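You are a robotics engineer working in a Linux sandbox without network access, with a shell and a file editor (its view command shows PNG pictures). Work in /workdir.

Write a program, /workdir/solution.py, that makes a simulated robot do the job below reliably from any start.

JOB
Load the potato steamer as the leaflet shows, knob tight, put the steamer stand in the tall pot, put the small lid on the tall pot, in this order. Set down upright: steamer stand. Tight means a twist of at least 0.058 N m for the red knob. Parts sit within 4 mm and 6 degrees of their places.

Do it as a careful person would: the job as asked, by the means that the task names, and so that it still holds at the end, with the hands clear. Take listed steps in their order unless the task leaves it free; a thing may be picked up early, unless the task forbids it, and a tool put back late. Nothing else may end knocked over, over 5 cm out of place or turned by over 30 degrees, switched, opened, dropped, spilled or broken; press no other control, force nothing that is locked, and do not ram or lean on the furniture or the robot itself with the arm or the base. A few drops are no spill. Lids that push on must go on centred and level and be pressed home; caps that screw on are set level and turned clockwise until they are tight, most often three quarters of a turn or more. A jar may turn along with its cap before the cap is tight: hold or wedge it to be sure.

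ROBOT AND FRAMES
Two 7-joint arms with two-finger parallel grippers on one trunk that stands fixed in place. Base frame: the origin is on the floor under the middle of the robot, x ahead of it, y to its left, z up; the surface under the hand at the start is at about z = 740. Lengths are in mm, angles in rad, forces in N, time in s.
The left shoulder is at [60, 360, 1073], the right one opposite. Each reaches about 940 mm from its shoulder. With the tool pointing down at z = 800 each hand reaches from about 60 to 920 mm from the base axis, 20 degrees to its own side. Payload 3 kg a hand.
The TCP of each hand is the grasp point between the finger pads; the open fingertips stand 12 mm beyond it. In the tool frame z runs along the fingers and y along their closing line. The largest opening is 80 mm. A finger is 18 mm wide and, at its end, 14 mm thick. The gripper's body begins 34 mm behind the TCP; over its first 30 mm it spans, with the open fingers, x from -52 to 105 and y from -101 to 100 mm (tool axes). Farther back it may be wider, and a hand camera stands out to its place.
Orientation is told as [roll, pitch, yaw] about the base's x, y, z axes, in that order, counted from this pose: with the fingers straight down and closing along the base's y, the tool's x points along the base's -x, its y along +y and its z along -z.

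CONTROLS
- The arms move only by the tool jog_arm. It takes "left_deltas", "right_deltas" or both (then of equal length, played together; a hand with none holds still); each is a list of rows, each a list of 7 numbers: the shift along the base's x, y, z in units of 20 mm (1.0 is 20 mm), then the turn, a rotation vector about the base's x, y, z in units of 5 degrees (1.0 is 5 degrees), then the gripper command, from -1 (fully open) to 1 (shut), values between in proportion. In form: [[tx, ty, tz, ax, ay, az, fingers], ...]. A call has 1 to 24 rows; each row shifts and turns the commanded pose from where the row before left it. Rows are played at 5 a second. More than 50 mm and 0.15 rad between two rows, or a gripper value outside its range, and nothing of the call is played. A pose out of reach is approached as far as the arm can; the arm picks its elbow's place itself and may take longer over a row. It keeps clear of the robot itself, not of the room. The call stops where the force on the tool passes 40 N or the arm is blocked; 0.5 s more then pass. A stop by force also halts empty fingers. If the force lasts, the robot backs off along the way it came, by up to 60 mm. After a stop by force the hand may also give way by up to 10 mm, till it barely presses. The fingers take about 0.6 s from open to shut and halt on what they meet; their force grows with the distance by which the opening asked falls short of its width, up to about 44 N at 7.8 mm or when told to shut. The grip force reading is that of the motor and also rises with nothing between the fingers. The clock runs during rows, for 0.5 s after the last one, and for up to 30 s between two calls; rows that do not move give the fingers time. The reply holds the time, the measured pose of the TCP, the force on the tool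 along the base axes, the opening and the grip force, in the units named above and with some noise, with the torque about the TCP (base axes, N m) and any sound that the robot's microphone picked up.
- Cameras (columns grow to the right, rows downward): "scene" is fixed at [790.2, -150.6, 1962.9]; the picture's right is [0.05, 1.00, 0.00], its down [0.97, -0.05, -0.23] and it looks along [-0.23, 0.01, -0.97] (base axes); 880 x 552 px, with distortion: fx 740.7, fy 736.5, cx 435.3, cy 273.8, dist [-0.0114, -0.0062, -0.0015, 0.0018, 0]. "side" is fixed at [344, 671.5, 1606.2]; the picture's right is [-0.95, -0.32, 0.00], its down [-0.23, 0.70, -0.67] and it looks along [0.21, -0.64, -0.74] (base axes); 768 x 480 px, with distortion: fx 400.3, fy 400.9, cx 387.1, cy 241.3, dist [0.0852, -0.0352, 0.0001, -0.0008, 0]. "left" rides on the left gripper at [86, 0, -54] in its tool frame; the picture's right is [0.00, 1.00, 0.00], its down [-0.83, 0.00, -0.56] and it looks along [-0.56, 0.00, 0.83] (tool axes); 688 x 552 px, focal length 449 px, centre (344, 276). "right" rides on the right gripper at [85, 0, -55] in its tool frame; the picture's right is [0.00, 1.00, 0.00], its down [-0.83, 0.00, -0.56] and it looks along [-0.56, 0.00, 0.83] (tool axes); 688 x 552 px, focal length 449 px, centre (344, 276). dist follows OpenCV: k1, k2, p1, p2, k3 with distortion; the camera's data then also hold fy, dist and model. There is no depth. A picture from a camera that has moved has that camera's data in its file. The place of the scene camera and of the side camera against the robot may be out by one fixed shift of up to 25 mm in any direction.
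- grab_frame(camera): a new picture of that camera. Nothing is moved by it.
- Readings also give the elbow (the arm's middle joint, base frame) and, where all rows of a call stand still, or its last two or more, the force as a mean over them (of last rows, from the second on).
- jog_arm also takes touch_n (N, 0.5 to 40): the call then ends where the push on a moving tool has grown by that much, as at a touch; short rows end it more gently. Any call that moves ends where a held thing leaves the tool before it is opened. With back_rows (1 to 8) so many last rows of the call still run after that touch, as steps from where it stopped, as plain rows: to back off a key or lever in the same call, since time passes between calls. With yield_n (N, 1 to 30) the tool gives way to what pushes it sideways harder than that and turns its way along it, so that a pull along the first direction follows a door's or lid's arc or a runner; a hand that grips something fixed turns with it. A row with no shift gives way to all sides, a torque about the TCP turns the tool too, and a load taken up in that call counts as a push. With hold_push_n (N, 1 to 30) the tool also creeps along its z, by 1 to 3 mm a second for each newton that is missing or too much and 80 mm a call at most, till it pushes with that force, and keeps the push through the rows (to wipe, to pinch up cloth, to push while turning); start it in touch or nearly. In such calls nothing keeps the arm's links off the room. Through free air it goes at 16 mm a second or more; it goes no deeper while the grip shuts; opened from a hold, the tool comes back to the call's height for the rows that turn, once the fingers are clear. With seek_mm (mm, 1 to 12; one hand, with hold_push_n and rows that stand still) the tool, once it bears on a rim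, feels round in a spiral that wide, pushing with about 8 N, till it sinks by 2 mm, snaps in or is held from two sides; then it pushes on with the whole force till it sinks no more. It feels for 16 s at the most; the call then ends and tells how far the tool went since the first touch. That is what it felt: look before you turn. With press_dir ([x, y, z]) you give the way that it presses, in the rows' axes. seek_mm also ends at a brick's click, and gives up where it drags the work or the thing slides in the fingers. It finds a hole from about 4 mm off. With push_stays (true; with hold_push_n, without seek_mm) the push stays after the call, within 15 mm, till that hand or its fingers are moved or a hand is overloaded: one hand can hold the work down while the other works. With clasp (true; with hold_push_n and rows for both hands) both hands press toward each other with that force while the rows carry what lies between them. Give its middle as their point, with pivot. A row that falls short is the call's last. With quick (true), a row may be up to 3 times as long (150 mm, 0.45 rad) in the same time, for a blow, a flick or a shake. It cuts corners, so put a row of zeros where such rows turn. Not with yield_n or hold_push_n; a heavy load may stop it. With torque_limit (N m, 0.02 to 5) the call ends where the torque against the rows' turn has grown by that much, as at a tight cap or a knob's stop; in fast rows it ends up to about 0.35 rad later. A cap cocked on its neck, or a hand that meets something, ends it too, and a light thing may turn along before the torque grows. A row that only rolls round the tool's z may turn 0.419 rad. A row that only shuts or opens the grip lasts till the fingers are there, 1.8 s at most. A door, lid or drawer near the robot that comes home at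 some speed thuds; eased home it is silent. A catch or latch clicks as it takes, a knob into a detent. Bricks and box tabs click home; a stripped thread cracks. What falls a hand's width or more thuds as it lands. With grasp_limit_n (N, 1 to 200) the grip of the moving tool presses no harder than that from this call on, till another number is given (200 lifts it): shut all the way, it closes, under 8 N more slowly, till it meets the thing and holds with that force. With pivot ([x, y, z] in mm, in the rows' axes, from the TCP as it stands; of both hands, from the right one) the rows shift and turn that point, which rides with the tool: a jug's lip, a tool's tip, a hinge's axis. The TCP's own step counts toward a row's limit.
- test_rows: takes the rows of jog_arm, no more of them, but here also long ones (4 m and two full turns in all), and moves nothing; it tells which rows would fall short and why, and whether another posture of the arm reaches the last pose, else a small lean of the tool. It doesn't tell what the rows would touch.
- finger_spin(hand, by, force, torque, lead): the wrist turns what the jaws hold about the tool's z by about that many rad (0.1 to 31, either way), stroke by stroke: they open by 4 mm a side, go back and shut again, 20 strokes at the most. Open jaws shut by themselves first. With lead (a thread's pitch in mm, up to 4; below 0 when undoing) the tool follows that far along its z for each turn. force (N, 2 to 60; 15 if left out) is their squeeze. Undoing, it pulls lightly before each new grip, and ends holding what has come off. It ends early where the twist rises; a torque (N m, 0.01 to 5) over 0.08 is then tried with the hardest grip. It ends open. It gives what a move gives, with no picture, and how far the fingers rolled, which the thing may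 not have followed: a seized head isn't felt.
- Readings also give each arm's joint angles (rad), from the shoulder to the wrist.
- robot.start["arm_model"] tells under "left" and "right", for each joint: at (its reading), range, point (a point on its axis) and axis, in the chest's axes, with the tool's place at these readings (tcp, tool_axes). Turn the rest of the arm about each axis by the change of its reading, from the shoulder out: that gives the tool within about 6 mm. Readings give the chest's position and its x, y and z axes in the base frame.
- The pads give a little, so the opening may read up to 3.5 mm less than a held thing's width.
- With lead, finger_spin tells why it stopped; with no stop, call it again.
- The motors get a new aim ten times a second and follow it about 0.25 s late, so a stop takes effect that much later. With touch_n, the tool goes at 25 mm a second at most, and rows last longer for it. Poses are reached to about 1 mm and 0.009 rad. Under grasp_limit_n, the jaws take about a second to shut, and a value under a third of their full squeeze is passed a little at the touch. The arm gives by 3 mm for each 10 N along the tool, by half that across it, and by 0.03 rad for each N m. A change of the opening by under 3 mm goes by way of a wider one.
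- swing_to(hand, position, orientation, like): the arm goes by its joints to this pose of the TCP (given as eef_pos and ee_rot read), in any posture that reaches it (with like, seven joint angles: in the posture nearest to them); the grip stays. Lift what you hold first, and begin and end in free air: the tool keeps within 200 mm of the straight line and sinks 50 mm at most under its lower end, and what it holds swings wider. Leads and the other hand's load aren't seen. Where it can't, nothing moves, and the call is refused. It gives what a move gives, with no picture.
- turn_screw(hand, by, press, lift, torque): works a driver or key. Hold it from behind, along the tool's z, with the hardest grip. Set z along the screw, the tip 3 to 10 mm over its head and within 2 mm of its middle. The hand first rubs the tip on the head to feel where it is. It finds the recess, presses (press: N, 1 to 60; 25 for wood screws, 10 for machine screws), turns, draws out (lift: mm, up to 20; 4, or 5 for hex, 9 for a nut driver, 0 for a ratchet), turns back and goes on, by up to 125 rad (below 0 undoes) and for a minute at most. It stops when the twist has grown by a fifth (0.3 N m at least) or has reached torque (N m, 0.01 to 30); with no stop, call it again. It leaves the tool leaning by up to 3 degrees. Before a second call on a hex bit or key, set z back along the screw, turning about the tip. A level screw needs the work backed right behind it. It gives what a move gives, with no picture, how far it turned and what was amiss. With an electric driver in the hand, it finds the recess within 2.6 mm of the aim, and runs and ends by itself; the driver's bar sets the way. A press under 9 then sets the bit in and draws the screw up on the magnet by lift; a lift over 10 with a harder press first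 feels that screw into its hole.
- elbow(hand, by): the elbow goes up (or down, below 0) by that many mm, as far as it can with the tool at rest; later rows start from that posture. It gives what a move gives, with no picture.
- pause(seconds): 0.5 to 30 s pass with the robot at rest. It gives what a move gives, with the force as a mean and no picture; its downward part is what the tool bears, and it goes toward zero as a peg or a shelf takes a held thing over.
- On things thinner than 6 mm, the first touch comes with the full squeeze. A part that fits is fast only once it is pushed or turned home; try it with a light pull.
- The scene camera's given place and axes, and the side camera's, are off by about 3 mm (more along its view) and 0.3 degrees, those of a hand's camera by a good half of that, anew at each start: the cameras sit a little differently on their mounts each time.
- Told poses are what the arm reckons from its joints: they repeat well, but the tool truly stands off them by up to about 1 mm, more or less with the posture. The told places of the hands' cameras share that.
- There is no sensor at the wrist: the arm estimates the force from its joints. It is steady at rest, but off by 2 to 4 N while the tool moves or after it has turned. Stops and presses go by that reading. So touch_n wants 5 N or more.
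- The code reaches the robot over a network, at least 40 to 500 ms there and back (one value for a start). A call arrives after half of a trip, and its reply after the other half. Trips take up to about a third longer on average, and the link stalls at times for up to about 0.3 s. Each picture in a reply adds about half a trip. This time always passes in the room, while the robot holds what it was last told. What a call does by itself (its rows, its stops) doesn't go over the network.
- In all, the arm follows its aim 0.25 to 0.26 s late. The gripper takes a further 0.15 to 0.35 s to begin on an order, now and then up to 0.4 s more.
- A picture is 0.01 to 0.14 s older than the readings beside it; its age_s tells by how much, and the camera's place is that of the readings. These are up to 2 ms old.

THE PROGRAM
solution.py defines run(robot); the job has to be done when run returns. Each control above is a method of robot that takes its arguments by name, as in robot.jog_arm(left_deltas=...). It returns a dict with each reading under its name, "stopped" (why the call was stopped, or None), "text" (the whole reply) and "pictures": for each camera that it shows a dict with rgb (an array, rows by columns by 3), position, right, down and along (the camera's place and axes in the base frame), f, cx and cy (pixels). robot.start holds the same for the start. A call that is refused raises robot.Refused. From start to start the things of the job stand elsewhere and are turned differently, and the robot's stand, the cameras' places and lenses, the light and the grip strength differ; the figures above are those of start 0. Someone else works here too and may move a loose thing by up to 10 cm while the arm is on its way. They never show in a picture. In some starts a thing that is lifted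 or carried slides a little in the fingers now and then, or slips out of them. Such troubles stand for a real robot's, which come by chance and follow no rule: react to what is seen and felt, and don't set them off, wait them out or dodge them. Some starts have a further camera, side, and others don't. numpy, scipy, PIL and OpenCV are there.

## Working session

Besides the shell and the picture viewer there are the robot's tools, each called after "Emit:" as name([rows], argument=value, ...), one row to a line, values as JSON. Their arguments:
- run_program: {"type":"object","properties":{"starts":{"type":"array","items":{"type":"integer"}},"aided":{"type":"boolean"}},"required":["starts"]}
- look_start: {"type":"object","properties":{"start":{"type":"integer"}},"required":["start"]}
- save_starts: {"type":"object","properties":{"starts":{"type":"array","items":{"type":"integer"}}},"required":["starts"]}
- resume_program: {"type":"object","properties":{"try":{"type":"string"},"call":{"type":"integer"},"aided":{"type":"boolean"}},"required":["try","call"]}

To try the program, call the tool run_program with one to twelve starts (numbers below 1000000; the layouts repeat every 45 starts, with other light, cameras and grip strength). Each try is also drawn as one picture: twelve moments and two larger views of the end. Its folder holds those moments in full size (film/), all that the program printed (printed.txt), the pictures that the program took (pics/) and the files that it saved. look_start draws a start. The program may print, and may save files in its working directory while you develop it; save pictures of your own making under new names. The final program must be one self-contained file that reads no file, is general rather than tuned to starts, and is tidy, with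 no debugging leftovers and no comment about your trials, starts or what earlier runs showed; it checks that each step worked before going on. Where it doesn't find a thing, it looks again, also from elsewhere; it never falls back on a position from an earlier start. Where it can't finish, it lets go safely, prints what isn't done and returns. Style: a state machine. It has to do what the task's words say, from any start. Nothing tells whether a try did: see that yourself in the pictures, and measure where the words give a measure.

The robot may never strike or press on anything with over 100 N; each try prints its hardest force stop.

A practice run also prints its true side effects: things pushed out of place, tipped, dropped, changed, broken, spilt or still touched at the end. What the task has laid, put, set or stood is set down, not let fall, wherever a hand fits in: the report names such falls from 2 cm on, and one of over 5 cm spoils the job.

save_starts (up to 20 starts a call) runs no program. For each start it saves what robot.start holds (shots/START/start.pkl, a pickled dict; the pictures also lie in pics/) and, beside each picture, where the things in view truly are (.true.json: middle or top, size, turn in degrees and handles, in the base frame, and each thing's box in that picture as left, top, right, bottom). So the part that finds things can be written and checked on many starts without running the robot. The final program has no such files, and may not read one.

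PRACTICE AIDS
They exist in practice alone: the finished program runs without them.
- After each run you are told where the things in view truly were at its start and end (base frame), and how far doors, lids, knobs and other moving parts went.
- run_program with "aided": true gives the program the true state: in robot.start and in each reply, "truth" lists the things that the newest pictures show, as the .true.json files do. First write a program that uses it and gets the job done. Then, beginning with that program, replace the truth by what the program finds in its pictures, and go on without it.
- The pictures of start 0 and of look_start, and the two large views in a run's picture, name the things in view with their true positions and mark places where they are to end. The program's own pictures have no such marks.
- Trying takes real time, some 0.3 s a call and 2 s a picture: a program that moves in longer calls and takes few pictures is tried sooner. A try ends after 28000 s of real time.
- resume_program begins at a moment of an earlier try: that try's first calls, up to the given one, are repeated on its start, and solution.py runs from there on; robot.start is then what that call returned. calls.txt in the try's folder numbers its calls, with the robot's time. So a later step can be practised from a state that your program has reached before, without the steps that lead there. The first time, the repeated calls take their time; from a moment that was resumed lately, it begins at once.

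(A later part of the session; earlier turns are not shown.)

Emit:
run_program(starts=[40,41,42,43,44])

```text
start 40: the program ran to its end; ended at 958 s after 473 calls; force stops 0; side effects: none; picture: runs/041_start40/film.png
truly, at the start (base frame, mm): steamer stand middle [773.0, 55.0, 819.0], turned -5.0 degrees; steaming plate middle [547.0, 400.0, 765.0], turned -86.0 degrees; scrubbed potato middle [586.0, -192.0, 758.0], turned 176.0 degrees; scrubbed potato middle [454.0, -180.0, 754.0], turned -95.0 degrees; scrubbed potato middle [657.0, -10.0, 754.0], turned 107.0 degrees; steaming plate middle [557.0, 230.0, 765.0], turned -86.0 degrees; scrubbed potato middle [504.0, 104.0, 754.0], turned -172.0 degrees; scrubbed potato middle [526.0, 6.0, 754.0], turned 61.0 degrees; scrubbed potato middle [670.0, -160.0, 754.0], turned -145.0 degrees; steaming plate middle [708.0, 386.0, 765.0], turned -85.0 degrees; scrubbed potato middle [573.0, -85.0, 758.0], turned 37.0 degrees; scrubbed potato middle [731.0, -373.0, 754.0], turned -46.0 degrees; scrubbed potato middle [611.0, 90.0, 754.0], turned -56.0 degrees; red knob middle [744.0, 281.0, 757.0], turned -23.0 degrees; tall pot middle [531.0, -416.0, 824.0], turned -172.0 degrees; small lid middle [843.0, -180.0, 771.0], turned -44.0 degrees
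truly, at the end (base frame, mm): steamer stand middle [773.0, 54.0, 819.0], turned -5.0 degrees; steaming plate middle [773.0, 54.0, 865.0], turned -24.0 degrees; scrubbed potato middle [798.0, 19.0, 819.0], turned -13.0 degrees; scrubbed potato middle [791.0, 94.0, 860.0], turned -7.0 degrees; scrubbed potato middle [794.0, 92.0, 777.0], turned 136.0 degrees; steaming plate middle [774.0, 54.0, 781.0], turned -26.0 degrees; scrubbed potato middle [732.0, 48.0, 819.0], turned 148.0 degrees; scrubbed potato middle [797.0, 18.0, 777.0], turned -28.0 degrees; scrubbed potato middle [729.0, 49.0, 861.0], turned 15.0 degrees; steaming plate middle [774.0, 54.0, 823.0], turned -145.0 degrees; scrubbed potato middle [790.0, 94.0, 819.0], turned 101.0 degrees; scrubbed potato middle [799.0, 21.0, 861.0], turned -117.0 degrees; scrubbed potato middle [730.0, 52.0, 777.0], turned -97.0 degrees; red knob middle [744.0, 281.0, 757.0], turned -23.0 degrees; tall pot middle [531.0, -416.0, 824.0], turned -172.0 degrees; small lid middle [843.0, -180.0, 771.0], turned -44.0 degrees
Could not take a potato: the fingers met something beside the potato.
Could not take the knob: the hand does not fit at the knob.
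Could not take the knob: the hand does not fit at the knob.
Could not take the knob: the hand does not fit at the knob.
Could not take the knob: the hand does not fit at the knob.
Could not take the knob: the hand does not fit at the knob.
Could not take the knob: the hand does not fit at the knob.
Not done: knob not tight, stand not in the pot, lid not on the pot.

start 41: the program ran to its end; ended at 913 s after 464 calls; force stops 0; side effects: none; picture: runs/041_start41/film.png
truly, at the start (base frame, mm): steamer stand middle [805.0, 71.0, 819.0], turned -112.0 degrees; steaming plate middle [671.0, 426.0, 765.0], turned -88.0 degrees; scrubbed potato middle [650.0, 114.0, 754.0], turned -139.0 degrees; scrubbed potato middle [584.0, 67.0, 754.0], turned 167.0 degrees; scrubbed potato middle [642.0, 9.0, 754.0], turned 52.0 degrees; steaming plate middle [677.0, 256.0, 765.0], turned -88.0 degrees; scrubbed potato middle [572.0, -257.0, 754.0], turned 21.0 degrees; scrubbed potato middle [646.0, -95.0, 758.0], turned 84.0 degrees; scrubbed potato middle [604.0, -168.0, 758.0], turned 74.0 degrees; steaming plate middle [830.0, 432.0, 765.0], turned -88.0 degrees; scrubbed potato middle [698.0, -162.0, 758.0], turned -113.0 degrees; scrubbed potato middle [656.0, -238.0, 754.0], turned 40.0 degrees; scrubbed potato middle [576.0, 0.0, 754.0], turned 58.0 degrees; red knob middle [881.0, 254.0, 757.0], turned 124.0 degrees; tall pot middle [768.0, -410.0, 824.0], turned 70.0 degrees; small lid middle [870.0, -140.0, 771.0], turned -90.0 degrees
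truly, at the end (base frame, mm): steamer stand middle [804.0, 73.0, 819.0], turned -110.0 degrees; steaming plate middle [803.0, 73.0, 823.0], turned -150.0 degrees; scrubbed potato middle [760.0, 72.0, 777.0], turned -168.0 degrees; scrubbed potato middle [760.0, 72.0, 861.0], turned 116.0 degrees; scrubbed potato middle [825.0, 110.0, 777.0], turned 113.0 degrees; steaming plate middle [803.0, 74.0, 781.0], turned -29.0 degrees; scrubbed potato middle [824.0, 110.0, 861.0], turned -49.0 degrees; scrubbed potato middle [825.0, 109.0, 819.0], turned 134.0 degrees; scrubbed potato middle [825.0, 35.0, 861.0], turned 54.0 degrees; steaming plate middle [803.0, 74.0, 865.0], turned -150.0 degrees; scrubbed potato middle [826.0, 35.0, 776.0], turned -161.0 degrees; scrubbed potato middle [826.0, 38.0, 819.0], turned -134.0 degrees; scrubbed potato middle [761.0, 76.0, 819.0], turned -32.0 degrees; red knob middle [694.0, 255.0, 757.0], turned 45.0 degrees; tall pot middle [768.0, -410.0, 824.0], turned 70.0 degrees; small lid middle [870.0, -140.0, 771.0], turned -90.0 degrees
Could not take the knob: the hand does not fit at the knob.
Could not take the knob: the hand does not fit at the knob.
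Could not take the knob: the hand does not fit at the knob.
Could not take the knob: the hand does not fit at the knob.
Could not take the knob: the hand does not fit at the knob.
Could not take the knob: the hand does not fit at the knob.
Not done: knob not tight, stand not in the pot, lid not on the pot.

start 42: the program ran to its end; ended at 987 s after 502 calls; force stops 0; side effects: none; picture: runs/041_start42/film.png
truly, at the start (base frame, mm): steamer stand middle [629.0, 10.0, 819.0], turned 119.0 degrees; steaming plate middle [510.0, 365.0, 765.0], turned -90.0 degrees; scrubbed potato middle [555.0, -113.0, 758.0], turned 168.0 degrees; scrubbed potato middle [453.0, -44.0, 754.0], turned 30.0 degrees; scrubbed potato middle [441.0, -110.0, 758.0], turned -45.0 degrees; steaming plate middle [510.0, 195.0, 765.0], turned -90.0 degrees; scrubbed potato middle [515.0, -53.0, 754.0], turned -87.0 degrees; scrubbed potato middle [405.0, -234.0, 754.0], turned -90.0 degrees; scrubbed potato middle [577.0, -278.0, 754.0], turned -60.0 degrees; steaming plate middle [670.0, 365.0, 765.0], turned -90.0 degrees; scrubbed potato middle [413.0, -295.0, 754.0], turned 69.0 degrees; scrubbed potato middle [752.0, 1.0, 754.0], turned 18.0 degrees; scrubbed potato middle [438.0, 15.0, 754.0], turned -30.0 degrees; red knob middle [758.0, 54.0, 753.0], turned -142.0 degrees; tall pot middle [609.0, -445.0, 824.0], turned 108.0 degrees; small lid middle [720.0, -190.0, 771.0], turned -90.0 degrees
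truly, at the end (base frame, mm): steamer stand middle [608.0, -445.0, 823.0], turned 78.0 degrees; steaming plate middle [608.0, -445.0, 869.0], turned -77.0 degrees; scrubbed potato middle [593.0, -488.0, 822.0], turned 129.0 degrees; scrubbed potato middle [649.0, -433.0, 823.0], turned 17.0 degrees; scrubbed potato middle [594.0, -486.0, 864.0], turned -124.0 degrees; steaming plate middle [609.0, -445.0, 785.0], turned -75.0 degrees; scrubbed potato middle [653.0, -432.0, 781.0], turned -55.0 degrees; scrubbed potato middle [578.0, -411.0, 823.0], turned -9.0 degrees; scrubbed potato middle [579.0, -414.0, 864.0], turned -11.0 degrees; steaming plate middle [608.0, -445.0, 827.0], turned 163.0 degrees; scrubbed potato middle [578.0, -413.0, 781.0], turned 154.0 degrees; scrubbed potato middle [597.0, -484.0, 781.0], turned 4.0 degrees; scrubbed potato middle [650.0, -434.0, 864.0], turned -35.0 degrees; red knob middle [608.0, -445.0, 903.0], turned -163.0 degrees; tall pot middle [609.0, -445.0, 824.0], turned 108.0 degrees; small lid middle [608.0, -445.0, 932.0], turned -90.0 degrees
The knob is tight, with a twist of about 0.26 N m.
The steamer is loaded and in the pot, and the lid is on.

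start 43: the program ran to its end; ended at 874 s after 438 calls; force stops 0; side effects: none; picture: runs/041_start43/film.png
truly, at the start (base frame, mm): steamer stand middle [650.0, 50.0, 819.0], turned -93.0 degrees; steaming plate middle [541.0, 417.0, 765.0], turned -81.0 degrees; scrubbed potato middle [615.0, -245.0, 754.0], turned -16.0 degrees; scrubbed potato middle [517.0, -23.0, 754.0], turned 94.0 degrees; scrubbed potato middle [466.0, 15.0, 754.0], turned -145.0 degrees; steaming plate middle [611.0, 240.0, 765.0], turned -78.0 degrees; scrubbed potato middle [785.0, 19.0, 754.0], turned 125.0 degrees; scrubbed potato middle [469.0, -245.0, 754.0], turned 99.0 degrees; scrubbed potato middle [621.0, -124.0, 758.0], turned 104.0 degrees; steaming plate middle [725.0, 438.0, 765.0], turned -86.0 degrees; scrubbed potato middle [612.0, -73.0, 758.0], turned 12.0 degrees; scrubbed potato middle [804.0, 82.0, 754.0], turned -170.0 degrees; scrubbed potato middle [488.0, 96.0, 754.0], turned -54.0 degrees; red knob middle [731.0, 202.0, 757.0], turned -100.0 degrees; tall pot middle [636.0, -443.0, 824.0], turned -43.0 degrees; small lid middle [770.0, -140.0, 771.0], turned -90.0 degrees
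truly, at the end (base frame, mm): steamer stand middle [634.0, -444.0, 823.0], turned -117.0 degrees; steaming plate middle [635.0, -444.0, 827.0], turned -58.0 degrees; scrubbed potato middle [597.0, -424.0, 864.0], turned 30.0 degrees; scrubbed potato middle [595.0, -422.0, 822.0], turned 24.0 degrees; scrubbed potato middle [672.0, -419.0, 864.0], turned -148.0 degrees; steaming plate middle [634.0, -445.0, 785.0], turned -57.0 degrees; scrubbed potato middle [596.0, -425.0, 781.0], turned 40.0 degrees; scrubbed potato middle [637.0, -487.0, 864.0], turned 4.0 degrees; scrubbed potato middle [671.0, -420.0, 823.0], turned 99.0 degrees; steaming plate middle [635.0, -444.0, 869.0], turned -177.0 degrees; scrubbed potato middle [636.0, -487.0, 823.0], turned 9.0 degrees; scrubbed potato middle [637.0, -486.0, 781.0], turned -154.0 degrees; scrubbed potato middle [669.0, -419.0, 781.0], turned -88.0 degrees; red knob middle [634.0, -444.0, 903.0], turned -33.0 degrees; tall pot middle [636.0, -443.0, 824.0], turned -43.0 degrees; small lid middle [634.0, -443.0, 932.0], turned -90.0 degrees
The knob is tight, with a twist of about 0.14 N m.
The steamer is loaded and in the pot, and the lid is on.

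start 44: the program ran to its end; ended at 837 s after 451 calls; force stops 0; side effects: none; picture: runs/041_start44/film.png
truly, at the start (base frame, mm): steamer stand middle [611.0, -36.0, 819.0], turned -95.0 degrees; steaming plate middle [610.0, 315.0, 765.0], turned -90.0 degrees; scrubbed potato middle [595.0, -183.0, 758.0], turned 2.0 degrees; scrubbed potato middle [508.0, -218.0, 754.0], turned 12.0 degrees; scrubbed potato middle [558.0, -277.0, 758.0], turned -176.0 degrees; steaming plate middle [610.0, 145.0, 765.0], turned -90.0 degrees; scrubbed potato middle [659.0, -221.0, 758.0], turned 174.0 degrees; scrubbed potato middle [794.0, -41.0, 754.0], turned -13.0 degrees; scrubbed potato middle [610.0, -277.0, 758.0], turned -35.0 degrees; steaming plate middle [770.0, 315.0, 765.0], turned -90.0 degrees; scrubbed potato middle [716.0, 6.0, 754.0], turned 109.0 degrees; scrubbed potato middle [490.0, -139.0, 754.0], turned 42.0 degrees; scrubbed potato middle [675.0, -289.0, 758.0], turned 104.0 degrees; red knob middle [799.0, 81.0, 757.0], turned -75.0 degrees; tall pot middle [698.0, -495.0, 824.0], turned 63.0 degrees; small lid middle [820.0, -240.0, 771.0], turned -90.0 degrees
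truly, at the end (base frame, mm): steamer stand middle [698.0, -495.0, 823.0], turned -118.0 degrees; steaming plate middle [698.0, -495.0, 827.0], turned -173.0 degrees; scrubbed potato middle [730.0, -470.0, 822.0], turned -18.0 degrees; scrubbed potato middle [660.0, -477.0, 822.0], turned 108.0 degrees; scrubbed potato middle [704.0, -538.0, 823.0], turned 102.0 degrees; steaming plate middle [698.0, -495.0, 785.0], turned -55.0 degrees; scrubbed potato middle [701.0, -536.0, 864.0], turned 145.0 degrees; scrubbed potato middle [702.0, -540.0, 780.0], turned 24.0 degrees; scrubbed potato middle [735.0, -468.0, 865.0], turned -61.0 degrees; steaming plate middle [698.0, -495.0, 869.0], turned -174.0 degrees; scrubbed potato middle [659.0, -476.0, 781.0], turned -115.0 degrees; scrubbed potato middle [734.0, -469.0, 781.0], turned 118.0 degrees; scrubbed potato middle [658.0, -479.0, 864.0], turned 77.0 degrees; red knob middle [698.0, -495.0, 903.0], turned -1.0 degrees; tall pot middle [698.0, -495.0, 824.0], turned 63.0 degrees; small lid middle [697.0, -495.0, 932.0], turned -90.0 degrees
The knob is tight, with a twist of about 0.14 N m.
The steamer is loaded and in the pot, and the lid is on.
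```

View /workdir/runs/041_start40/film.png

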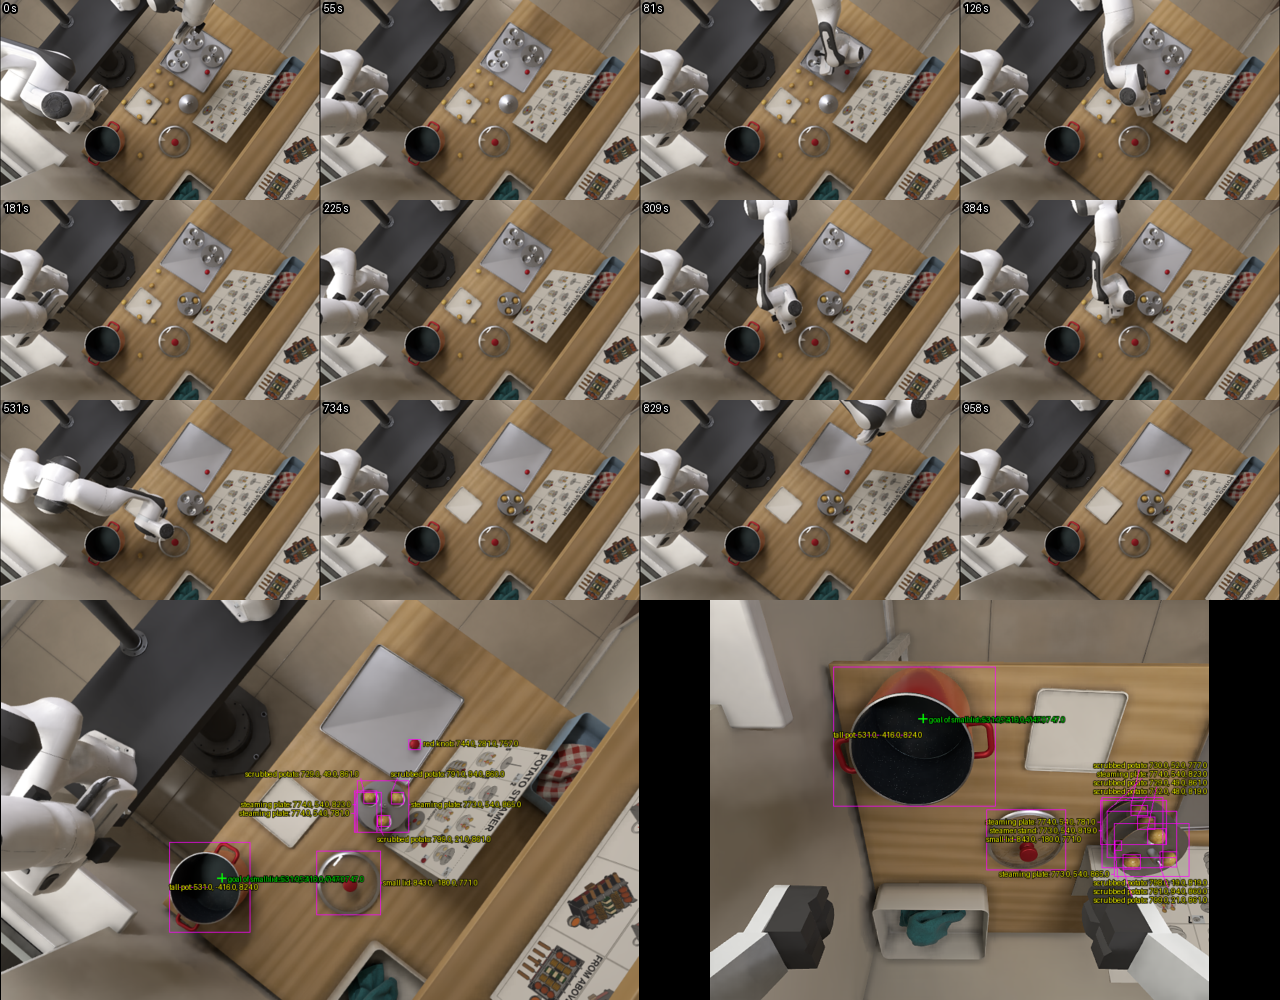

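View /workdir/runs/041_start41/film.png

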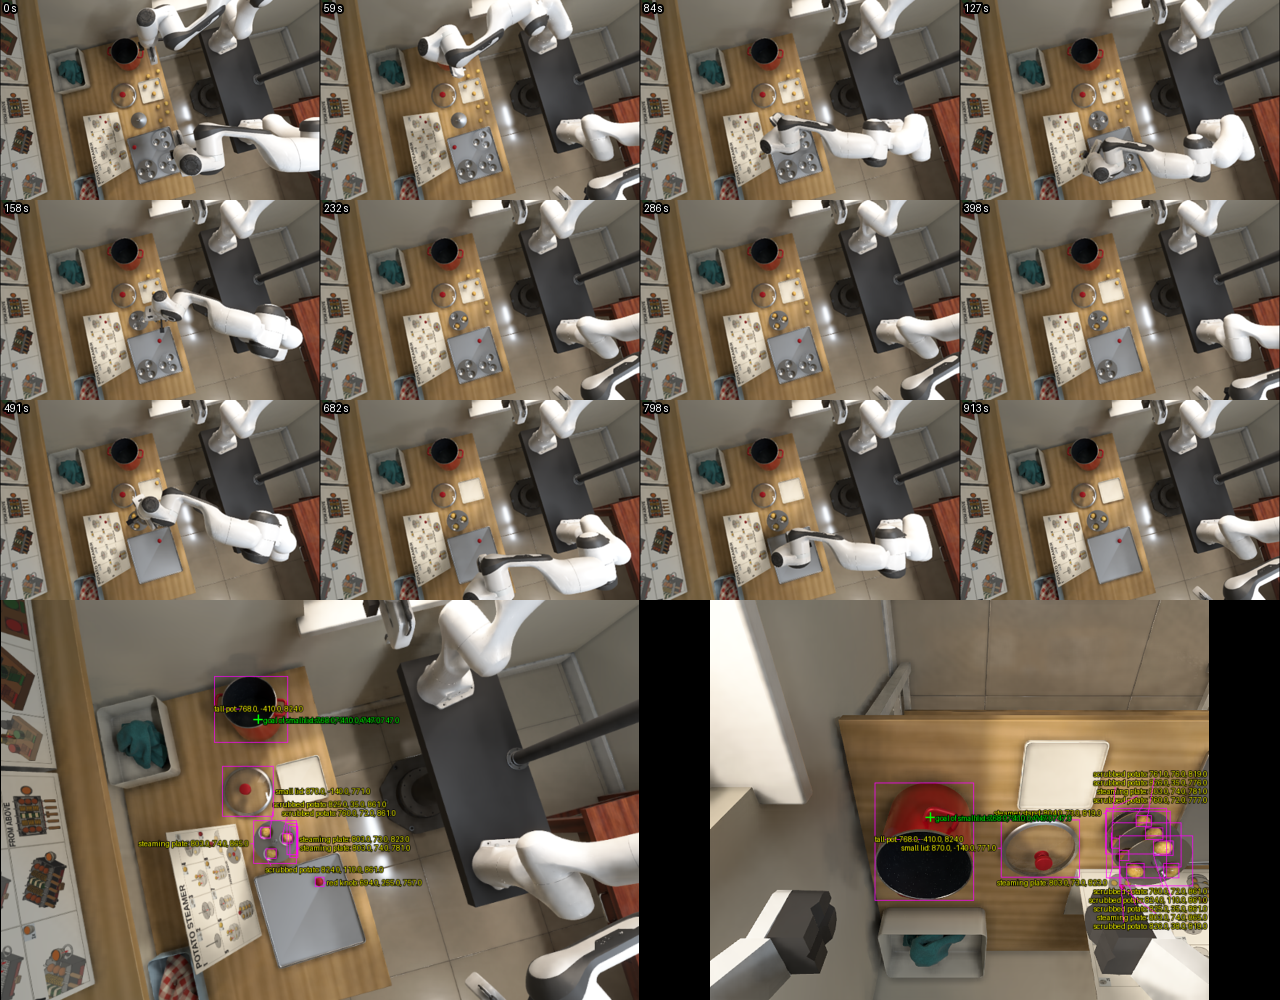

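```bash
cd /workdir && wc -l dev/p*.py && cat dev/p1_head.py
```

```text
  109 dev/p1_head.py
  465 dev/p2_vision.py
  373 dev/p3_plan.py
  817 dev/p4_job.py
  105 dev/p9_debug.py
    6 dev/p9_resume.py
 1875 total
"""Load the potato steamer, put it in the tall pot and put the lid on.

A state machine (class Job) runs the steps. Everything is found with the two hand
cameras (View and the find_* functions), and each grasp is chosen from many hand
attitudes by reach and by clearance (the plan_* functions).
Lengths are in mm and angles in degrees, in the robot's base frame.
"""
from collections import Counter
from contextlib import suppress
from dataclasses import dataclass, field, replace
from enum import Enum
from functools import partial
from itertools import product

import cv2
import numpy as np
from scipy import ndimage
from scipy.optimize import least_squares
from scipy.spatial.transform import Rotation

HANDS = ("left", "right")
UP = np.array([0.0, 0.0, 1.0])

# Sizes of the things; heights count from a thing's foot.
TABLE_Z = 740.0
TRAY_FLOOR, TRAY_RIM = 4.0, 12.0
BOSS_TOP, ROD_TOP = 20.0, 159.0
PLATE_RADIUS, PLATE_DISC, HUB_TOP, HUB_WIDTH = 72.5, 13.5, 42.0, 18.0
CUP_CIRCLE, CUP_RADIUS, CUP_SEAT = 43.0, 24.0, 16.5
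POTATO_RADIUS, POTATO_MIDDLE = 15.5, 14.0
KNOB_WIDTH, KNOB_MIDDLE, KNOB_OUTLINE_MIDDLE, KNOB_REDNESS = 29.0, 14.5, 13.3, 0.6
KNOB_TRAVEL, THREAD_PITCH, TIGHT_TORQUE = 6.0, 1.0, 0.058
POT_RADIUS, POT_FLOOR, POT_TOP = 94.0, 4.0, 168.0
HANDLE_REACH, HANDLE_HEIGHT = 126.0, 146.0
LID_RADIUS, LID_SINK, LID_KNOB_MIDDLE, LID_KNOB_WIDTH = 97.4, 6.0, 57.0, 39.0
TIERS = 3

# Level circles that show as edges: x, y, height, radius.
CUP_ANGLES = np.array([0.0, 120.0, 240.0])
CUP_RINGS = [(CUP_CIRCLE * np.cos(a), CUP_CIRCLE * np.sin(a), PLATE_DISC, CUP_RADIUS)
             for a in np.radians(CUP_ANGLES)]
HUB_RINGS = [(0, 0, HUB_TOP, HUB_WIDTH / 2), (0, 0, HUB_TOP, 3.6)]
PLATE_RINGS = [(0, 0, PLATE_DISC, PLATE_RADIUS)] + CUP_RINGS
STAND_RINGS = [(0, 0, 2.5, 60.0)]
POT_RINGS = [(0, 0, POT_TOP, POT_RADIUS), (0, 0, POT_TOP, 91.0)]
LID_RINGS = [(0, 0, 4.5, LID_RADIUS), (0, 0, 13.5, 85.0)]

# The knob's neck and head, by their circles: height over the middle, radius.
KNOB_PARTS = [[(-13.3, 9.6), (-5, 9.6)], [(-5, 14.6), (9, 14.6), (13.3, 8)]]

# The hand, in tool axes. Pad edges run clockwise round the dark pad as the camera
# sees it, with y counted from the pad's face; the last two border on the white finger.
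CAMERA_PLACE = np.array([85.0, 0.0, -54.1])
CAMERA_AXES = np.array([[0, 1, 0], [-0.8272, 0, -0.5619], [-0.5619, 0, 0.8272]])
PAD_EDGES = np.array([
    [[8.7, -8.0, 11.0], [8.7, -0.5, 11.0]],
    [[-8.7, 0.1, 2.0], [-8.7, 0.1, -3.5]],
    [[-8.7, -0.5, -4.2], [-8.7, -7.7, -4.2]],
    [[-7.0, -8.25, -4.2], [7.0, -7.85, -4.6]],
    [[8.7, -9.25, -3.5], [8.7, -9.25, 9.5]],
])
PAD_EDGE_TRUST = np.array([1, 1, 1, 3, 3])


def turn(axis, degrees):
    return Rotation.from_euler(axis, degrees, degrees=True).as_matrix()


def heading(degrees):
    """Level unit vector(s) in the given direction."""
    a = np.radians(degrees)
    return np.stack([np.cos(a), np.sin(a), np.zeros_like(a)], axis=-1)


def unit(vector):
    return vector / np.linalg.norm(vector, axis=-1, keepdims=True)


def wrap(angle, period=360.0):
    return (angle + period / 2) % period - period / 2


def apart(a, b):
    """Level distance between points."""
    return np.linalg.norm(np.asarray(a)[..., :2] - np.asarray(b)[..., :2], axis=-1)


def at_height(point, z):
    return np.array([point[0], point[1], z], float)


def dot(a, b):
    return (a * b).sum(axis=-1, keepdims=True)


def tier_foot(tier):
    """Height of a plate's foot over the stand's foot; the lowest tier is 1."""
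    return BOSS_TOP + (tier - 1) * HUB_TOP


def drum(foot, radius, heights, axes=np.eye(3)):
    """Points that span a cylinder."""
    return np.vstack([foot + (radius * heading(np.arange(0, 360, 15)) + height * UP) @ axes.T for height in heights])


class Setback(Exception):
    """A step did not go as it should have."""
```

```bash
cd /workdir && cat dev/p3_plan.py; cat dev/p9_debug.py; cat dev/tw.py; cat mk.sh
```

```text
# -------------------------------------------------------------------- planning
# A pose is [x, y, z, roll, tilt, yaw]; its yaw runs on past half a turn, as the wrist does.
# An obstacle is an upright post: x, y, radius, top, and how far it is drawn out both ways along y.
# The hand is a set of balls: x, y, z, radius.

SIDE = {"left": 1, "right": -1}
SHOULDER = {hand: np.array([60.0, 360.0 * side, 1073.0]) for hand, side in SIDE.items()}
UPPER_ARM, FOREARM, FOREARM_KINK, WRIST_OFFSET, HAND_LENGTH = 326.6, 392.8, 12.1, 88.0, 207.0
SPIN_MIDDLE, SPIN_LIMIT = -45.0, 164.0
WRIST_RADII = (60.0, 53.0, 60.0, 33.0)
YAWS = np.arange(-260, 261, 10)
WIDE_OPEN, FINGERTIP, FINGER_WIDTH, FINGER_THICKNESS = 80.0, 12.0, 18.0, 14.0
AWKWARD, BARRED = 8.0, 100.0
FAR = 1e4

HAND_BALLS = np.array([
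    *((side * x, y, z, 10)
      for side, y, (x, z) in product((-1, 1), range(-90, 91, 12), ((10, -44), (14, -66), (19, -92), (22, -119)))),
    *product((-42, -30), (-11, 0, 11), (-53, -68, -85), [10]),
    *product((89, 105), (-5, 5), (-68, -82), [10]),
    *((x, y, 0.44 * x - 128, 8) for x in range(30, 86, 9) for y in (-5, 5)),
    *((x, y, -108, 10) for x, y, _ in 36 * heading(np.arange(0, 360, 20))),
    (0, 0, -140, 46), (0, 0, -180, 48), (0, 0, -225, 52),
], float)


def finger_balls(opening):
    """The room that the fingers sweep between this opening and a held thing."""
    return np.array([(x, side * y, z, 5.0)
                     for side, x, (z, back) in product((-1, 1), (-4, 4), ((7, 9), (-4, 12), (-16, 18), (-28, 24)))
                     for y in np.linspace(18, opening / 2 + back, 3)])


def tool_axes(poses):
    return turn("xyz", poses[..., 3:]) * (-1, 1, -1)


def pose_at(point, tilt, yaw, place_in_tool=(0, 0, 0), roll=0):
    """Pose(s) with the given attitude that have the point at a place in the tool's axes."""
    poses = np.stack(np.broadcast_arrays(*point, roll, tilt, yaw), axis=-1).astype(float)
    poses[..., :3] -= tool_axes(poses) @ place_in_tool
    return poses


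def raised(poses, by):
    return poses + (0, 0, by, 0, 0, 0)


def at_z(pose, z):
    return raised(pose, z - pose[2])


def bearing(hand, points):
    span = points[..., :3] - SHOULDER[hand]
    return np.degrees(np.arctan2(span[..., 1], span[..., 0]))


def excess(value, easy, limit):
    """A cost: nothing up to the easy value, 1 at the limit, barred beyond it."""
    share = np.maximum((value - easy) / (limit - easy), 0)
    return share ** 2 + BARRED * (share > 1)


def posture(hand, poses):
    """The arm's strain in each pose, with its elbow up, and the middles of its wrist's balls."""
    axes = tool_axes(poses)
    back, fingers = -axes[..., 0], axes[..., 2]
    root = poses[:, :3] - HAND_LENGTH * fingers
    forearm = heading(bearing(hand, root))
    for _ in range(6):
        across = unit(forearm - dot(forearm, fingers) * fingers)
        wrist = root - WRIST_OFFSET * across
        span = wrist - SHOULDER[hand]
        reach = np.linalg.norm(span, axis=1, keepdims=True)
        corner = np.arccos(np.clip((FOREARM ** 2 + reach ** 2 - UPPER_ARM ** 2) / (2 * FOREARM * reach), -1, 1))
        pitch = np.arcsin(span[:, 2:] / reach) - corner - np.radians(FOREARM_KINK)
        outward = heading(bearing(hand, wrist))
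        forearm = outward * np.cos(pitch) + UP * np.sin(pitch)
    hinge = unit(np.cross(forearm, fingers))
    bend = np.degrees(np.arccos(np.clip(dot(forearm, fingers), -1, 1)))
    roll = np.degrees(np.arccos(np.clip(dot(hinge, np.cross(UP, outward)), -1, 1)))
    about = poses[:, 5:] - bearing(hand, wrist)[:, None]
    spin = SIDE[hand] * (about + wrap(np.degrees(np.arctan2(dot(back, hinge), dot(back, across))) - about))
    strain = (excess(reach, 660, 712) + excess(reach, 310, 230) + excess(bend, 55, 18) + excess(bend, 140, 172)
              + excess(roll, 45, 105) + excess(abs(spin - SPIN_MIDDLE), SPIN_LIMIT - 45, SPIN_LIMIT - 10))
    bulge = wrist - SIDE[hand] * 75 * hinge
    return strain[:, 0], np.stack([wrist, bulge, wrist - 110 * forearm, bulge - 110 * forearm], axis=1)


def within_reach(hand, poses):
    """Poses in free air, shifted to or from the shoulder where the arm would be stretched or folded up."""
    span = posture(hand, np.atleast_2d(poses))[1][:, 0] - SHOULDER[hand]
    level = np.linalg.norm(span[:, :2], axis=1, keepdims=True)
    least, most = (np.sqrt(np.maximum(reach ** 2 - span[:, 2:] ** 2, 0)) for reach in (250, 700))
    shift = span[:, :2] * (np.clip(level, least, most) / level - 1)
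    return poses + np.pad(shift, ((0, 0), (0, 4))).reshape(poses.shape)


def crowding(middles, radii, posts):
    """For each post and pose: 0 if all balls are well clear of it, 1 at a touch, more inside."""
    shares = [np.zeros(len(middles))]
    for x, y, radius, top, stretch in posts:
        beside = np.hypot(middles[..., 0] - x, np.maximum(abs(middles[..., 1] - y) - stretch, 0)) - radius
        gap = np.hypot(np.maximum(beside, 0), np.maximum(middles[..., 2] - top, 0)) - radii
        shares.append(np.maximum(1 - gap / (4 + 0.8 * radii), 0).max(axis=1))
    return np.array(shares)


def pose_costs(hand, poses, posts, opening=WIDE_OPEN, rims=()):
    """What each pose costs in strain and in nearness to obstacles."""
    cost, wrist = posture(hand, poses)
    usable = cost < BARRED
    if usable.any():
        balls = np.vstack([finger_balls(opening), HAND_BALLS])
        middles = poses[usable, None, :3] + balls[:, :3] @ tool_axes(poses[usable]).transpose(0, 2, 1)
        middles, radii = np.hstack([middles, wrist[usable]]), np.r_[balls[:, 3], WRIST_RADII]
        near = apart(posts[:, None], poses).min(axis=1) - posts[:, 2] - posts[:, 4] < 300
        cost[usable] += 3 * excess(crowding(middles, radii, posts[near]), 0, 1.1).sum(axis=0)
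        cost[usable] += 2 * crowding(middles, radii, rims).max(axis=0) ** 2
    return cost


@dataclass
class Spot:
    """Where the hand takes or leaves a thing.

    The point lies at a depth along the fingers, or under it if the fingertips would pass the floor.
    """
    point: np.ndarray
    depth: float
    opening: float
    posts: np.ndarray
    rims: np.ndarray = ()
    floor: float = 0.0
    roll: float = 0.0

    def pose(self, tilt, yaw):
        corner = (FINGER_WIDTH / 2, self.opening / 2 + FINGER_THICKNESS, FINGERTIP - self.depth)
        tips = self.point[2] - abs(turn("xy", (self.roll, tilt))[2]) @ corner
        return raised(pose_at(self.point, tilt, yaw, (0, 0, self.depth), self.roll), max(self.floor - tips, 0))

    def costs(self, hand, tilt, yaws):
        poses = self.pose(tilt, yaws)
        return (pose_costs(hand, poses, self.posts, self.opening, self.rims) + posture(hand, raised(poses, 150))[0]
                + excess(-SIDE[hand] * self.point[1], 0, 260))


@dataclass
class Plan:
    cost: float
    hand: str
    take: np.ndarray
    leave: np.ndarray
    opening: float


def cheapest(plans):
    return min(plans, key=lambda plan: plan.cost)


def plan_transfer(source, target, tilts, starts, failed, twist=0.0, period=10, lean=0, top=UP):
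    """The best hand and poses to take a thing and to leave it, turned by twist (mod period) and tipped by lean.

    tilts: the favourite first. starts: the present pose of each hand that may be used.
    failed: plans that came to nothing; others like them are shunned.
    top: where the thing's top points; the tipping has to bring it up.
    """
    turns = YAWS[None, :] - YAWS[:, None]
    astray = np.linalg.norm(top[:2]) + np.sign(lean) * heading(YAWS) @ top > 0.02
    turning = 0.002 * abs(turns + twist) + BARRED * ((turns % period != 0) | astray[:, None])
    plans = []
    for (hand, start), tilt in product(starts.items(), tilts):
        stay = (apart(start, source.point) < 30) & (abs(start[4] - tilt) < 2) & (abs(start[5] - YAWS) < 2)
        taking = source.costs(hand, tilt, YAWS) + 0.001 * abs(YAWS - start[5]) - 0.4 * stay
        for plan in failed:
            if plan.hand == hand and plan.take[4] == tilt and apart(plan.take, source.point) < 15:
                taking += 3 * (abs(plan.take[5] - YAWS) < 25)
        total = taking[:, None] + target.costs(hand, tilt + lean, YAWS + twist) + turning + 0.02 * abs(tilt - tilts[0])
        take, leave = np.unravel_index(np.argmin(total), total.shape)
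        plans.append(Plan(total[take, leave], hand, source.pose(tilt, YAWS[take]),
                          target.pose(tilt + lean, YAWS[leave] + twist), source.opening))
    return cheapest(plans)


def plan_look(hand, yaw, point, distance, posts):
    """A pose of about that yaw whose camera looks steeply down at the point."""
    tilts, yaws = np.array(list(product((30, 20, 10, 0, -10), yaw + np.arange(-180, 181, 15)))).T
    poses = pose_at(point, tilts, yaws, CAMERA_PLACE + distance * unit(CAMERA_AXES[2] - 0.07 * CAMERA_AXES[1]))
    return poses[np.argmin(pose_costs(hand, poses, posts) + 0.01 * abs(yaws - yaw) - 0.03 * tilts)]


def plan_way(hand, start, goal, height, posts):
    """Up, and across at a safe height to above the goal; with upright fingers between where that is easier."""
    first, last = at_z(start, max(height, start[2])), at_z(goal, max(height, goal[2]))
    count = int(max(np.linalg.norm((last - first)[:3]) / 40, np.linalg.norm((last - first)[3:]) / 7)) + 2
    direct = np.linspace(first, last, count)
    upright = direct.copy()
    upright[:, 4] = np.interp(np.linspace(0, 3, count), range(4), (first[4], 0, 0, last[4]))
    direct, upright = within_reach(hand, direct), within_reach(hand, upright)
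    return upright if pose_costs(hand, direct, posts).mean() > pose_costs(hand, upright, posts).mean() + 0.3 else direct


class Scene:
    """What is known of the things on the table."""

    def __init__(self):
        self.stand = self.knob = self.pot = self.lid = None
        self.plates, self.potatoes, self.empty_cups = [], [], []
        self.tiers, self.knob_set = 0, False
        self.back, self.middle, self.wall = 590.0, 0.0, -520.0

    def widen(self):
        """The leaflet stands behind the farthest part, and the wall beyond the pot."""
        small = [thing for thing in self.potatoes + [self.knob] if thing and thing.seen_twice]
        for things, room in (([self.stand], 150), (self.plates, 85), (small, 30)):
            self.back = max([self.back] + [thing.place[0] + room for thing in things if thing])
        if self.stand and not self.middle:
            self.middle = self.stand.place[1]
        if self.pot:
            self.wall = min(self.wall, self.pot.place[1] - 140)

    def posts(self, *without, tiers=None):
        tiers = tiers or self.tiers
        stack = [(3, ROD_TOP), (HUB_WIDTH / 2, tier_foot(tiers + 1)), (PLATE_RADIUS, max(tier_foot(tiers) + 9, 3))]
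        if self.knob_set:
            stack.append((KNOB_WIDTH / 2, tier_foot(TIERS + 1) + 2 * KNOB_MIDDLE))
        shapes = [
            ([self.stand], stack),
            (self.plates, [(PLATE_RADIUS, PLATE_DISC + 3), (HUB_WIDTH / 2, HUB_TOP)]),
            (self.potatoes + [self.knob], [(POTATO_RADIUS + 1, 12)]),
            ([self.pot], [(POT_RADIUS, POT_TOP)]),
            ([self.lid], [(LID_RADIUS, 12), (75, 30), (LID_KNOB_WIDTH / 2, LID_KNOB_MIDDLE + 6)]),
        ]
        posts = [(*thing.place[:2], radius, thing.place[2] + top, 0)
                 for things, shape in shapes for thing in things if thing and thing not in without
                 for radius, top in shape]
        if self.pot:
            corners = self.pot.place + (HANDLE_REACH - 10) * heading(self.pot.yaw + np.array([-9, 9, 171, 189]))
            posts += [(x, y, 19, z + HANDLE_HEIGHT + 5, 0) for x, y, z in corners]
        leaflet = [(self.back + 15 + 0.64 * z, self.middle + 120, 15, TABLE_Z + z, 230) for z in range(10, 251, 40)]
        wall = [(500, self.wall - FAR, FAR, FAR, 0)]
        return np.array(posts + leaflet + wall)


# ---------------------------------------------------------------------- moving

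TRAVEL_Z, POT_ROOM = 955.0, 330.0
MM_PER_DEGREE = 5.6
SOFT_FORCE, FULL_FORCE = 6.0, 200.0
ELBOW_PLAY = np.radians(18)


class Arms:
    """Both arms, with their grippers and cameras."""

    def __init__(self, robot, scene):
        self.robot, self.scene = robot, scene
        self.readings = dict(robot.start)
        self.opening = dict.fromkeys(HANDS, WIDE_OPEN)
        self.held_width = dict.fromkeys(HANDS, 0.0)
        self.camera_error = dict.fromkeys(HANDS, np.zeros(6))

    def gap(self, hand):
        return self.readings[hand + "_finger_gap"]

    def twist(self, hand):
        return self.readings[hand + "_wrist_torque"][2]

    def pose(self, hand):
        pose = np.r_[self.readings[hand + "_eef_pos"], np.degrees(self.readings[hand + "_ee_rot"])]
        about = bearing(hand, pose) + SIDE[hand] * np.degrees(self.readings[hand + "_joint angles"][6])
        pose[5] = about + wrap(pose[5] - about)
        return pose

    def rest(self, seconds=0.5):
        self.note(self.robot.pause(seconds=seconds))

    def look(self, hand):
        self.rest()
        picture = self.robot.grab_frame(camera=hand)["pictures"][hand]
        return View(picture, self.pose(hand)[:3], self.gap(hand), self.camera_error[hand])

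    def row(self, hand, shift=(0, 0, 0), spin=(0, 0, 0)):
        return np.r_[np.divide(shift, 20), np.divide(spin, 5), 1 - self.opening[hand] / 40].round(4).tolist()

    def rows(self, hand, way, stride=45.0):
        """Rows that lead through these poses, by at most a stride each."""
        rows, here = [], self.pose(hand)
        for goal in way:
            count = max(np.linalg.norm((goal - here)[:3]), MM_PER_DEGREE * np.linalg.norm((goal - here)[3:])) / stride
            for there in np.linspace(here, goal, int(np.ceil(count - 1e-6)) + 1)[1:]:
                spin = Rotation.from_matrix(tool_axes(there) @ tool_axes(here).T).as_rotvec(degrees=True)
                rows.append(self.row(hand, (there - here)[:3], spin))
                here = there
        return rows

    def note(self, reply):
        """Take in the reply to a move. Tells whether a touch that was asked for ended it."""
        self.readings.update(reply)
        for hand in HANDS:
            if self.gap(hand) < 0.6 * self.held_width[hand] - 1:
                self.held_width[hand] = 0.0
                raise Setback("the thing slipped out of the fingers")
        stop = reply["stopped"]
        if stop and "as was asked" not in stop and ("left the tool" not in stop or any(self.held_width.values())):
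            raise Setback(stop)
        if "out of reach" in reply["text"]:
            raise Setback("a pose is out of reach")
        return bool(stop)

    def play(self, rows, **options):
        """Play rows, given for each hand. Tells whether a touch ended them."""
        count = max(map(len, rows.values()))
        rows = {hand: own + [self.row(hand)] * (count - len(own)) for hand, own in rows.items()}
        for first in range(0, count, 24):
            deltas = {hand + "_deltas": own[first:first + 24] for hand, own in rows.items()}
            if self.note(self.robot.jog_arm(**deltas, **options)):
                return True
        return False

    def move(self, ways, stride=45.0):
        """Lead each named hand through its poses, and make sure that it got there."""
        self.play({hand: self.rows(hand, way, stride) for hand, way in ways.items()})
        for hand, way in ways.items():
            miss = self.pose(hand) - way[-1]
            if np.linalg.norm(miss[:3]) > 12 or abs(miss[3:]).max() > 4:
                raise Setback(f"the {hand} hand fell short of its pose")

    def straighten(self, hand):
        """The elbow drifts aside as the arm moves about; bring it back over the arm."""
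        pose, joints = self.pose(hand), np.array(self.readings[hand + "_joint angles"])
        if abs(joints[2]) > ELBOW_PLAY:
            swing = -SIDE[hand] * np.radians(bearing(hand, posture(hand, pose[None])[1][0, 0]))
            joints[:3] = swing, joints[1] * np.cos(joints[0] - swing), 0
            with suppress(self.robot.Refused):
                self.note(self.robot.swing_to(hand=hand, position=pose[:3].tolist(), like=joints.tolist(),
                                              orientation=list(self.readings[hand + "_ee_rot"])))

    def travel(self, hand, goal, height=TRAVEL_Z, stride=45.0):
        """Up, across and down. Near the pot, which someone may have shifted, the hand feels its way down."""
        here = self.pose(hand)
        if apart(here, goal) > 12 or abs(here - goal)[3:].max() > 6:
            self.move({hand: plan_way(hand, here, goal, height, self.scene.posts())}, stride)
            self.straighten(hand)
        pot = self.scene.pot
        if pot and apart(goal, pot.place) < POT_ROOM and goal[2] < min(self.pose(hand)[2] - 5, TABLE_Z + POT_TOP):
            if self.feel(hand, goal, 12, 6):
                raise Setback("the hand met something on its way down")
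        elif abs(self.pose(hand) - goal).max() > 2:
            self.move({hand: [goal]}, stride)

    def feel(self, hand, goal, force=8.0, stride=4.0):
        """Go slowly towards a pose until something is touched."""
        return self.play({hand: self.rows(hand, [goal], stride)}, touch_n=force)

    def grip(self, hand, width, force=FULL_FORCE):
        self.opening[hand] = 0.0
        self.play({hand: [self.row(hand)] * 2}, grasp_limit_n=force)
        if abs(self.gap(hand) - width) > 0.2 * width:
            raise Setback(f"the fingers shut to {self.gap(hand):.0f} mm, not {width:.0f} mm")
        self.held_width[hand] = width

    def let_go(self, hand, opening, height=0.0):
        """Open the fingers, at first only so far that they still guide the thing; then rise to a height."""
        rows, here = [], self.pose(hand)
        way = [raised(here, 30), within_reach(hand, at_z(here, max(height, here[2] + 30)))] if height else []
        if height and self.held_width[hand]:
            self.opening[hand] = self.gap(hand) + 3.3
            rows = [self.row(hand)] * 6
        self.opening[hand], self.held_width[hand] = opening, 0.0
        self.play({hand: rows + [self.row(hand)] * 3 + self.rows(hand, way)})




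# ---- development logger (not part of the final program)
import pickle, time, traceback, sys
np.set_printoptions(precision=1, suppress=True, linewidth=200)
LOG = open("log.txt", "w")
G = dict(n=0, state="", truth=[], job=None)
def log(*a):
    t = G["job"].arms.readings["t"] if G["job"] else 0
    print(f"{t:6.1f}", *a, file=LOG); LOG.flush()
_step = Job.step
def step(self, state):
    G["job"] = self; G["state"] = state.name
    log("==", state.name, self.progress())
    r = _step(self, state)
    if r is State.RECOVER: log("SETBACK")
    return r
Job.step = step
_sb = Setback.__init__
def sb(self, *a): log("!!", *a); _sb(self, *a)
Setback.__init__ = sb
def look(self, hand):
    self.rest()
    r = self.robot.grab_frame(camera=hand); p = dict(r["pictures"][hand]); G["truth"] = r.get("truth") or []
    j = G["job"]
    q = dict(p, truth=G["truth"], cam=hand, error=self.camera_error[hand], read={k: v for k, v in self.readings.items() if k not in ("pictures", "truth", "arm_model")},
             tiers=j.scene.tiers, stand=j.scene.stand and (j.scene.stand.place, j.scene.stand.yaw), held=j.held and (j.held.place, j.held.axes), wood=j.wood.get(hand))
    del q["rgb"]; q["jpg"] = cv2.imencode(".png", np.asarray(p["rgb"]))[1]
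    pickle.dump(q, open(f"p{G['n']:03d}_{G['state']}.pkl", "wb")); log("look", G["n"], hand); G["n"] += 1
    st = [t for t in G["truth"] if "stand" in t["name"]]
    if st and G["state"].startswith(("INSPECT", "TIGHT")):
        c = np.array(st[0]["centre"])
        log("  truth", [(t["name"].split()[-1], *t["centre"], t["yaw"], t["tilt"]) for t in G["truth"] if apart(t["centre"], c) < 75])
    return View(p, self.pose(hand)[:3], self.gap(hand), self.camera_error[hand])
Arms.look = look
_play = Arms.play
def play(self, rows, **o):
    try: return _play(self, rows, **o)
    finally:
        R = self.readings
        for h in rows: log("  ", sys._getframe(1).f_code.co_name, h[0], len(rows[h]), self.pose(h), "F", R[h + "_wrist_force"], R[h + "_wrist_torque"][2], "gap", R[h + "_finger_gap"], R[h + "_grasp_force"], np.degrees(R[h + "_joint angles"]).round().astype(int), (R.get("stopped") or "")[:150], [(k, R[k]) for k in R if "sound" in k or "reach" in k or "hear" in k] or "")
        for k in [k for k in R if "sound" in k or "reach" in k or "hear" in k]: del R[k]
Arms.play = play
def wrapfind(fn, key):
    f = globals()[fn]
    def g(view, near, reach, *a, **k):
        out = f(view, near, reach, *a, **k)
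        if reach < 200:
            T = [t for t in G["truth"] if key in t["name"]]
            log("  ", fn, np.array(near), [(o.place, round(float(o.score), 2), round(o.yaw, 1), round(o.slant, 1), "err", o.place[:2] - min(T, key=lambda t: apart(t["centre"], o.place))["centre"][:2] if T else "") for o in out])
        return out
    globals()[fn] = g
for fn, key in [("find_plates", "plate"), ("find_bare_stand", "stand"), ("find_pot", "tall"), ("find_lid", "lid"), ("find_knobs", "knob"), ("find_potatoes", "scrub")]: wrapfind(fn, key)
_rc = read_cups
def read_cups(view, stand, tiers):
    out = _rc(view, stand, tiers); log("   cups", [(s[:2], p and (p.place - s)[:2], p and round(float(p.score), 2)) for s, p in out]); return out
_mh = Job.measure_held_plate
def mh(self, view):
    a = self.held; _mh(self, view); b = self.held
    log("   held", a.place, "->", b.place, Rotation.from_matrix(b.axes @ a.axes.T).as_rotvec(degrees=True), round(b.score, 2))
Job.measure_held_plate = mh
_tk = Job.take
def tk(self, *a, **k):
    _tk(self, *a, **k); log("   plan", self.plan)
Job.take = tk
_ts = Job.take_stock
def ts(self, *a):
    t = time.process_time(); m = _ts(self, *a); s = self.scene
    log("   stock", m, round(time.process_time() - t, 1), s.back, s.tiers, [(p.place[:2].round(), round(float(p.score), 2)) for p in [s.stand, s.pot, s.lid, s.knob] + s.plates + s.potatoes if p], self.arms.camera_error); return m
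Job.take_stock = ts
_kh = Job.knob_height
def kh(self, view):
    z = _kh(self, view); log("   knob z", round(z, 1), "tcp", view.tcp); return z
Job.knob_height = kh

def enc(x):
    if isinstance(x, (Thing, Plan, Scene)): return ("@", type(x).__name__, {k: enc(v) for k, v in vars(x).items()})
    if type(x) in (list, tuple): return type(x)(enc(v) for v in x)
    return x
def dec(x):
    if type(x) is tuple and len(x) == 3 and isinstance(x[0], str) and x[0] == "@":
        o = object.__new__(globals()[x[1]]); vars(o).update({k: dec(v) for k, v in x[2].items()}); return o
    if type(x) in (list, tuple): return type(x)(dec(v) for v in x)
    return x
class Counting:
    def __init__(self, r): self._r = r
    def __getattr__(self, k):
        a = getattr(self._r, k)
        if k in ("start", "Refused"): return a
        def f(*p, **q): G["calls"] += 1; return a(*p, **q)
        return f
G["calls"] = 0; STATES = []; RESUME = None
_st2 = Job.step
def st2(self, state):
    global RESUME
    if RESUME:
        S = RESUME; RESUME = None; state = State[S["state"]]; G["calls"] = S["calls"]; G["n"] = S["n"]
        vars(self).update({k: dec(v) for k, v in S["job"].items()}); vars(self.arms).update(S["arms"]); self.arms.scene = self.scene
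    STATES.append(pickle.dumps(dict(state=state.name, calls=G["calls"], n=G["n"], t=self.arms.readings["t"], job={k: enc(v) for k, v in vars(self).items() if k not in ("robot", "arms")},
                       arms={k: v for k, v in vars(self.arms).items() if k not in ("robot", "scene", "readings")})))
    pickle.dump(STATES, open("states.pkl", "wb"))
    try: return _st2(self, state)
    except Exception: log("!! CRASH", traceback.format_exc()); raise
Job.step = st2
def run(robot): Job(Counting(robot)).run()
import sys,time;sys.path.insert(0,'/workdir')
from lib import *
exec(''.join(open(f'/workdir/dev/{f}.py').read() for f in('p1_head','p2_vision','p3_plan','p4_job')))
np.set_printoptions(precision=2,suppress=True,linewidth=170)
def vw(f,n=None):
    if n is not None: f=glob.glob(f'/workdir/runs/{f}/p{n:03d}_*.pkl')[0]
    p=pickle.load(open(f,'rb'));p['rgb']=cv2.imdecode(p['jpg'],1);p['file']=f
    v=View(p,np.array(p['read'][p['cam']+'_eef_pos']),p['read'][p['cam']+'_finger_gap'],p['error'])
    v.p=p;return v
def files(pat,state=''): return sorted(glob.glob(f'/workdir/runs/{pat}/p[0-9]*_{state}*.pkl'))
def show(L,nc=3,sc=.75,name='a'):
    ims=[]
    for r,n in L:
        v=vw(r,n);im=v.p['rgb'].copy();cv2.putText(im,v.p['file'].split('runs/')[1][:-4],(5,22),0,.7,(255,0,255),2);ims.append(im)
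    save(name,cv2.resize(grid(ims,nc),None,fx=sc,fy=sc,interpolation=cv2.INTER_AREA))
cd /workdir; cat dev/p1_head.py dev/p2_vision.py dev/p3_plan.py dev/p4_job.py "$@" > solution.py; python3 -m py_compile solution.py && wc -l solution.py
```

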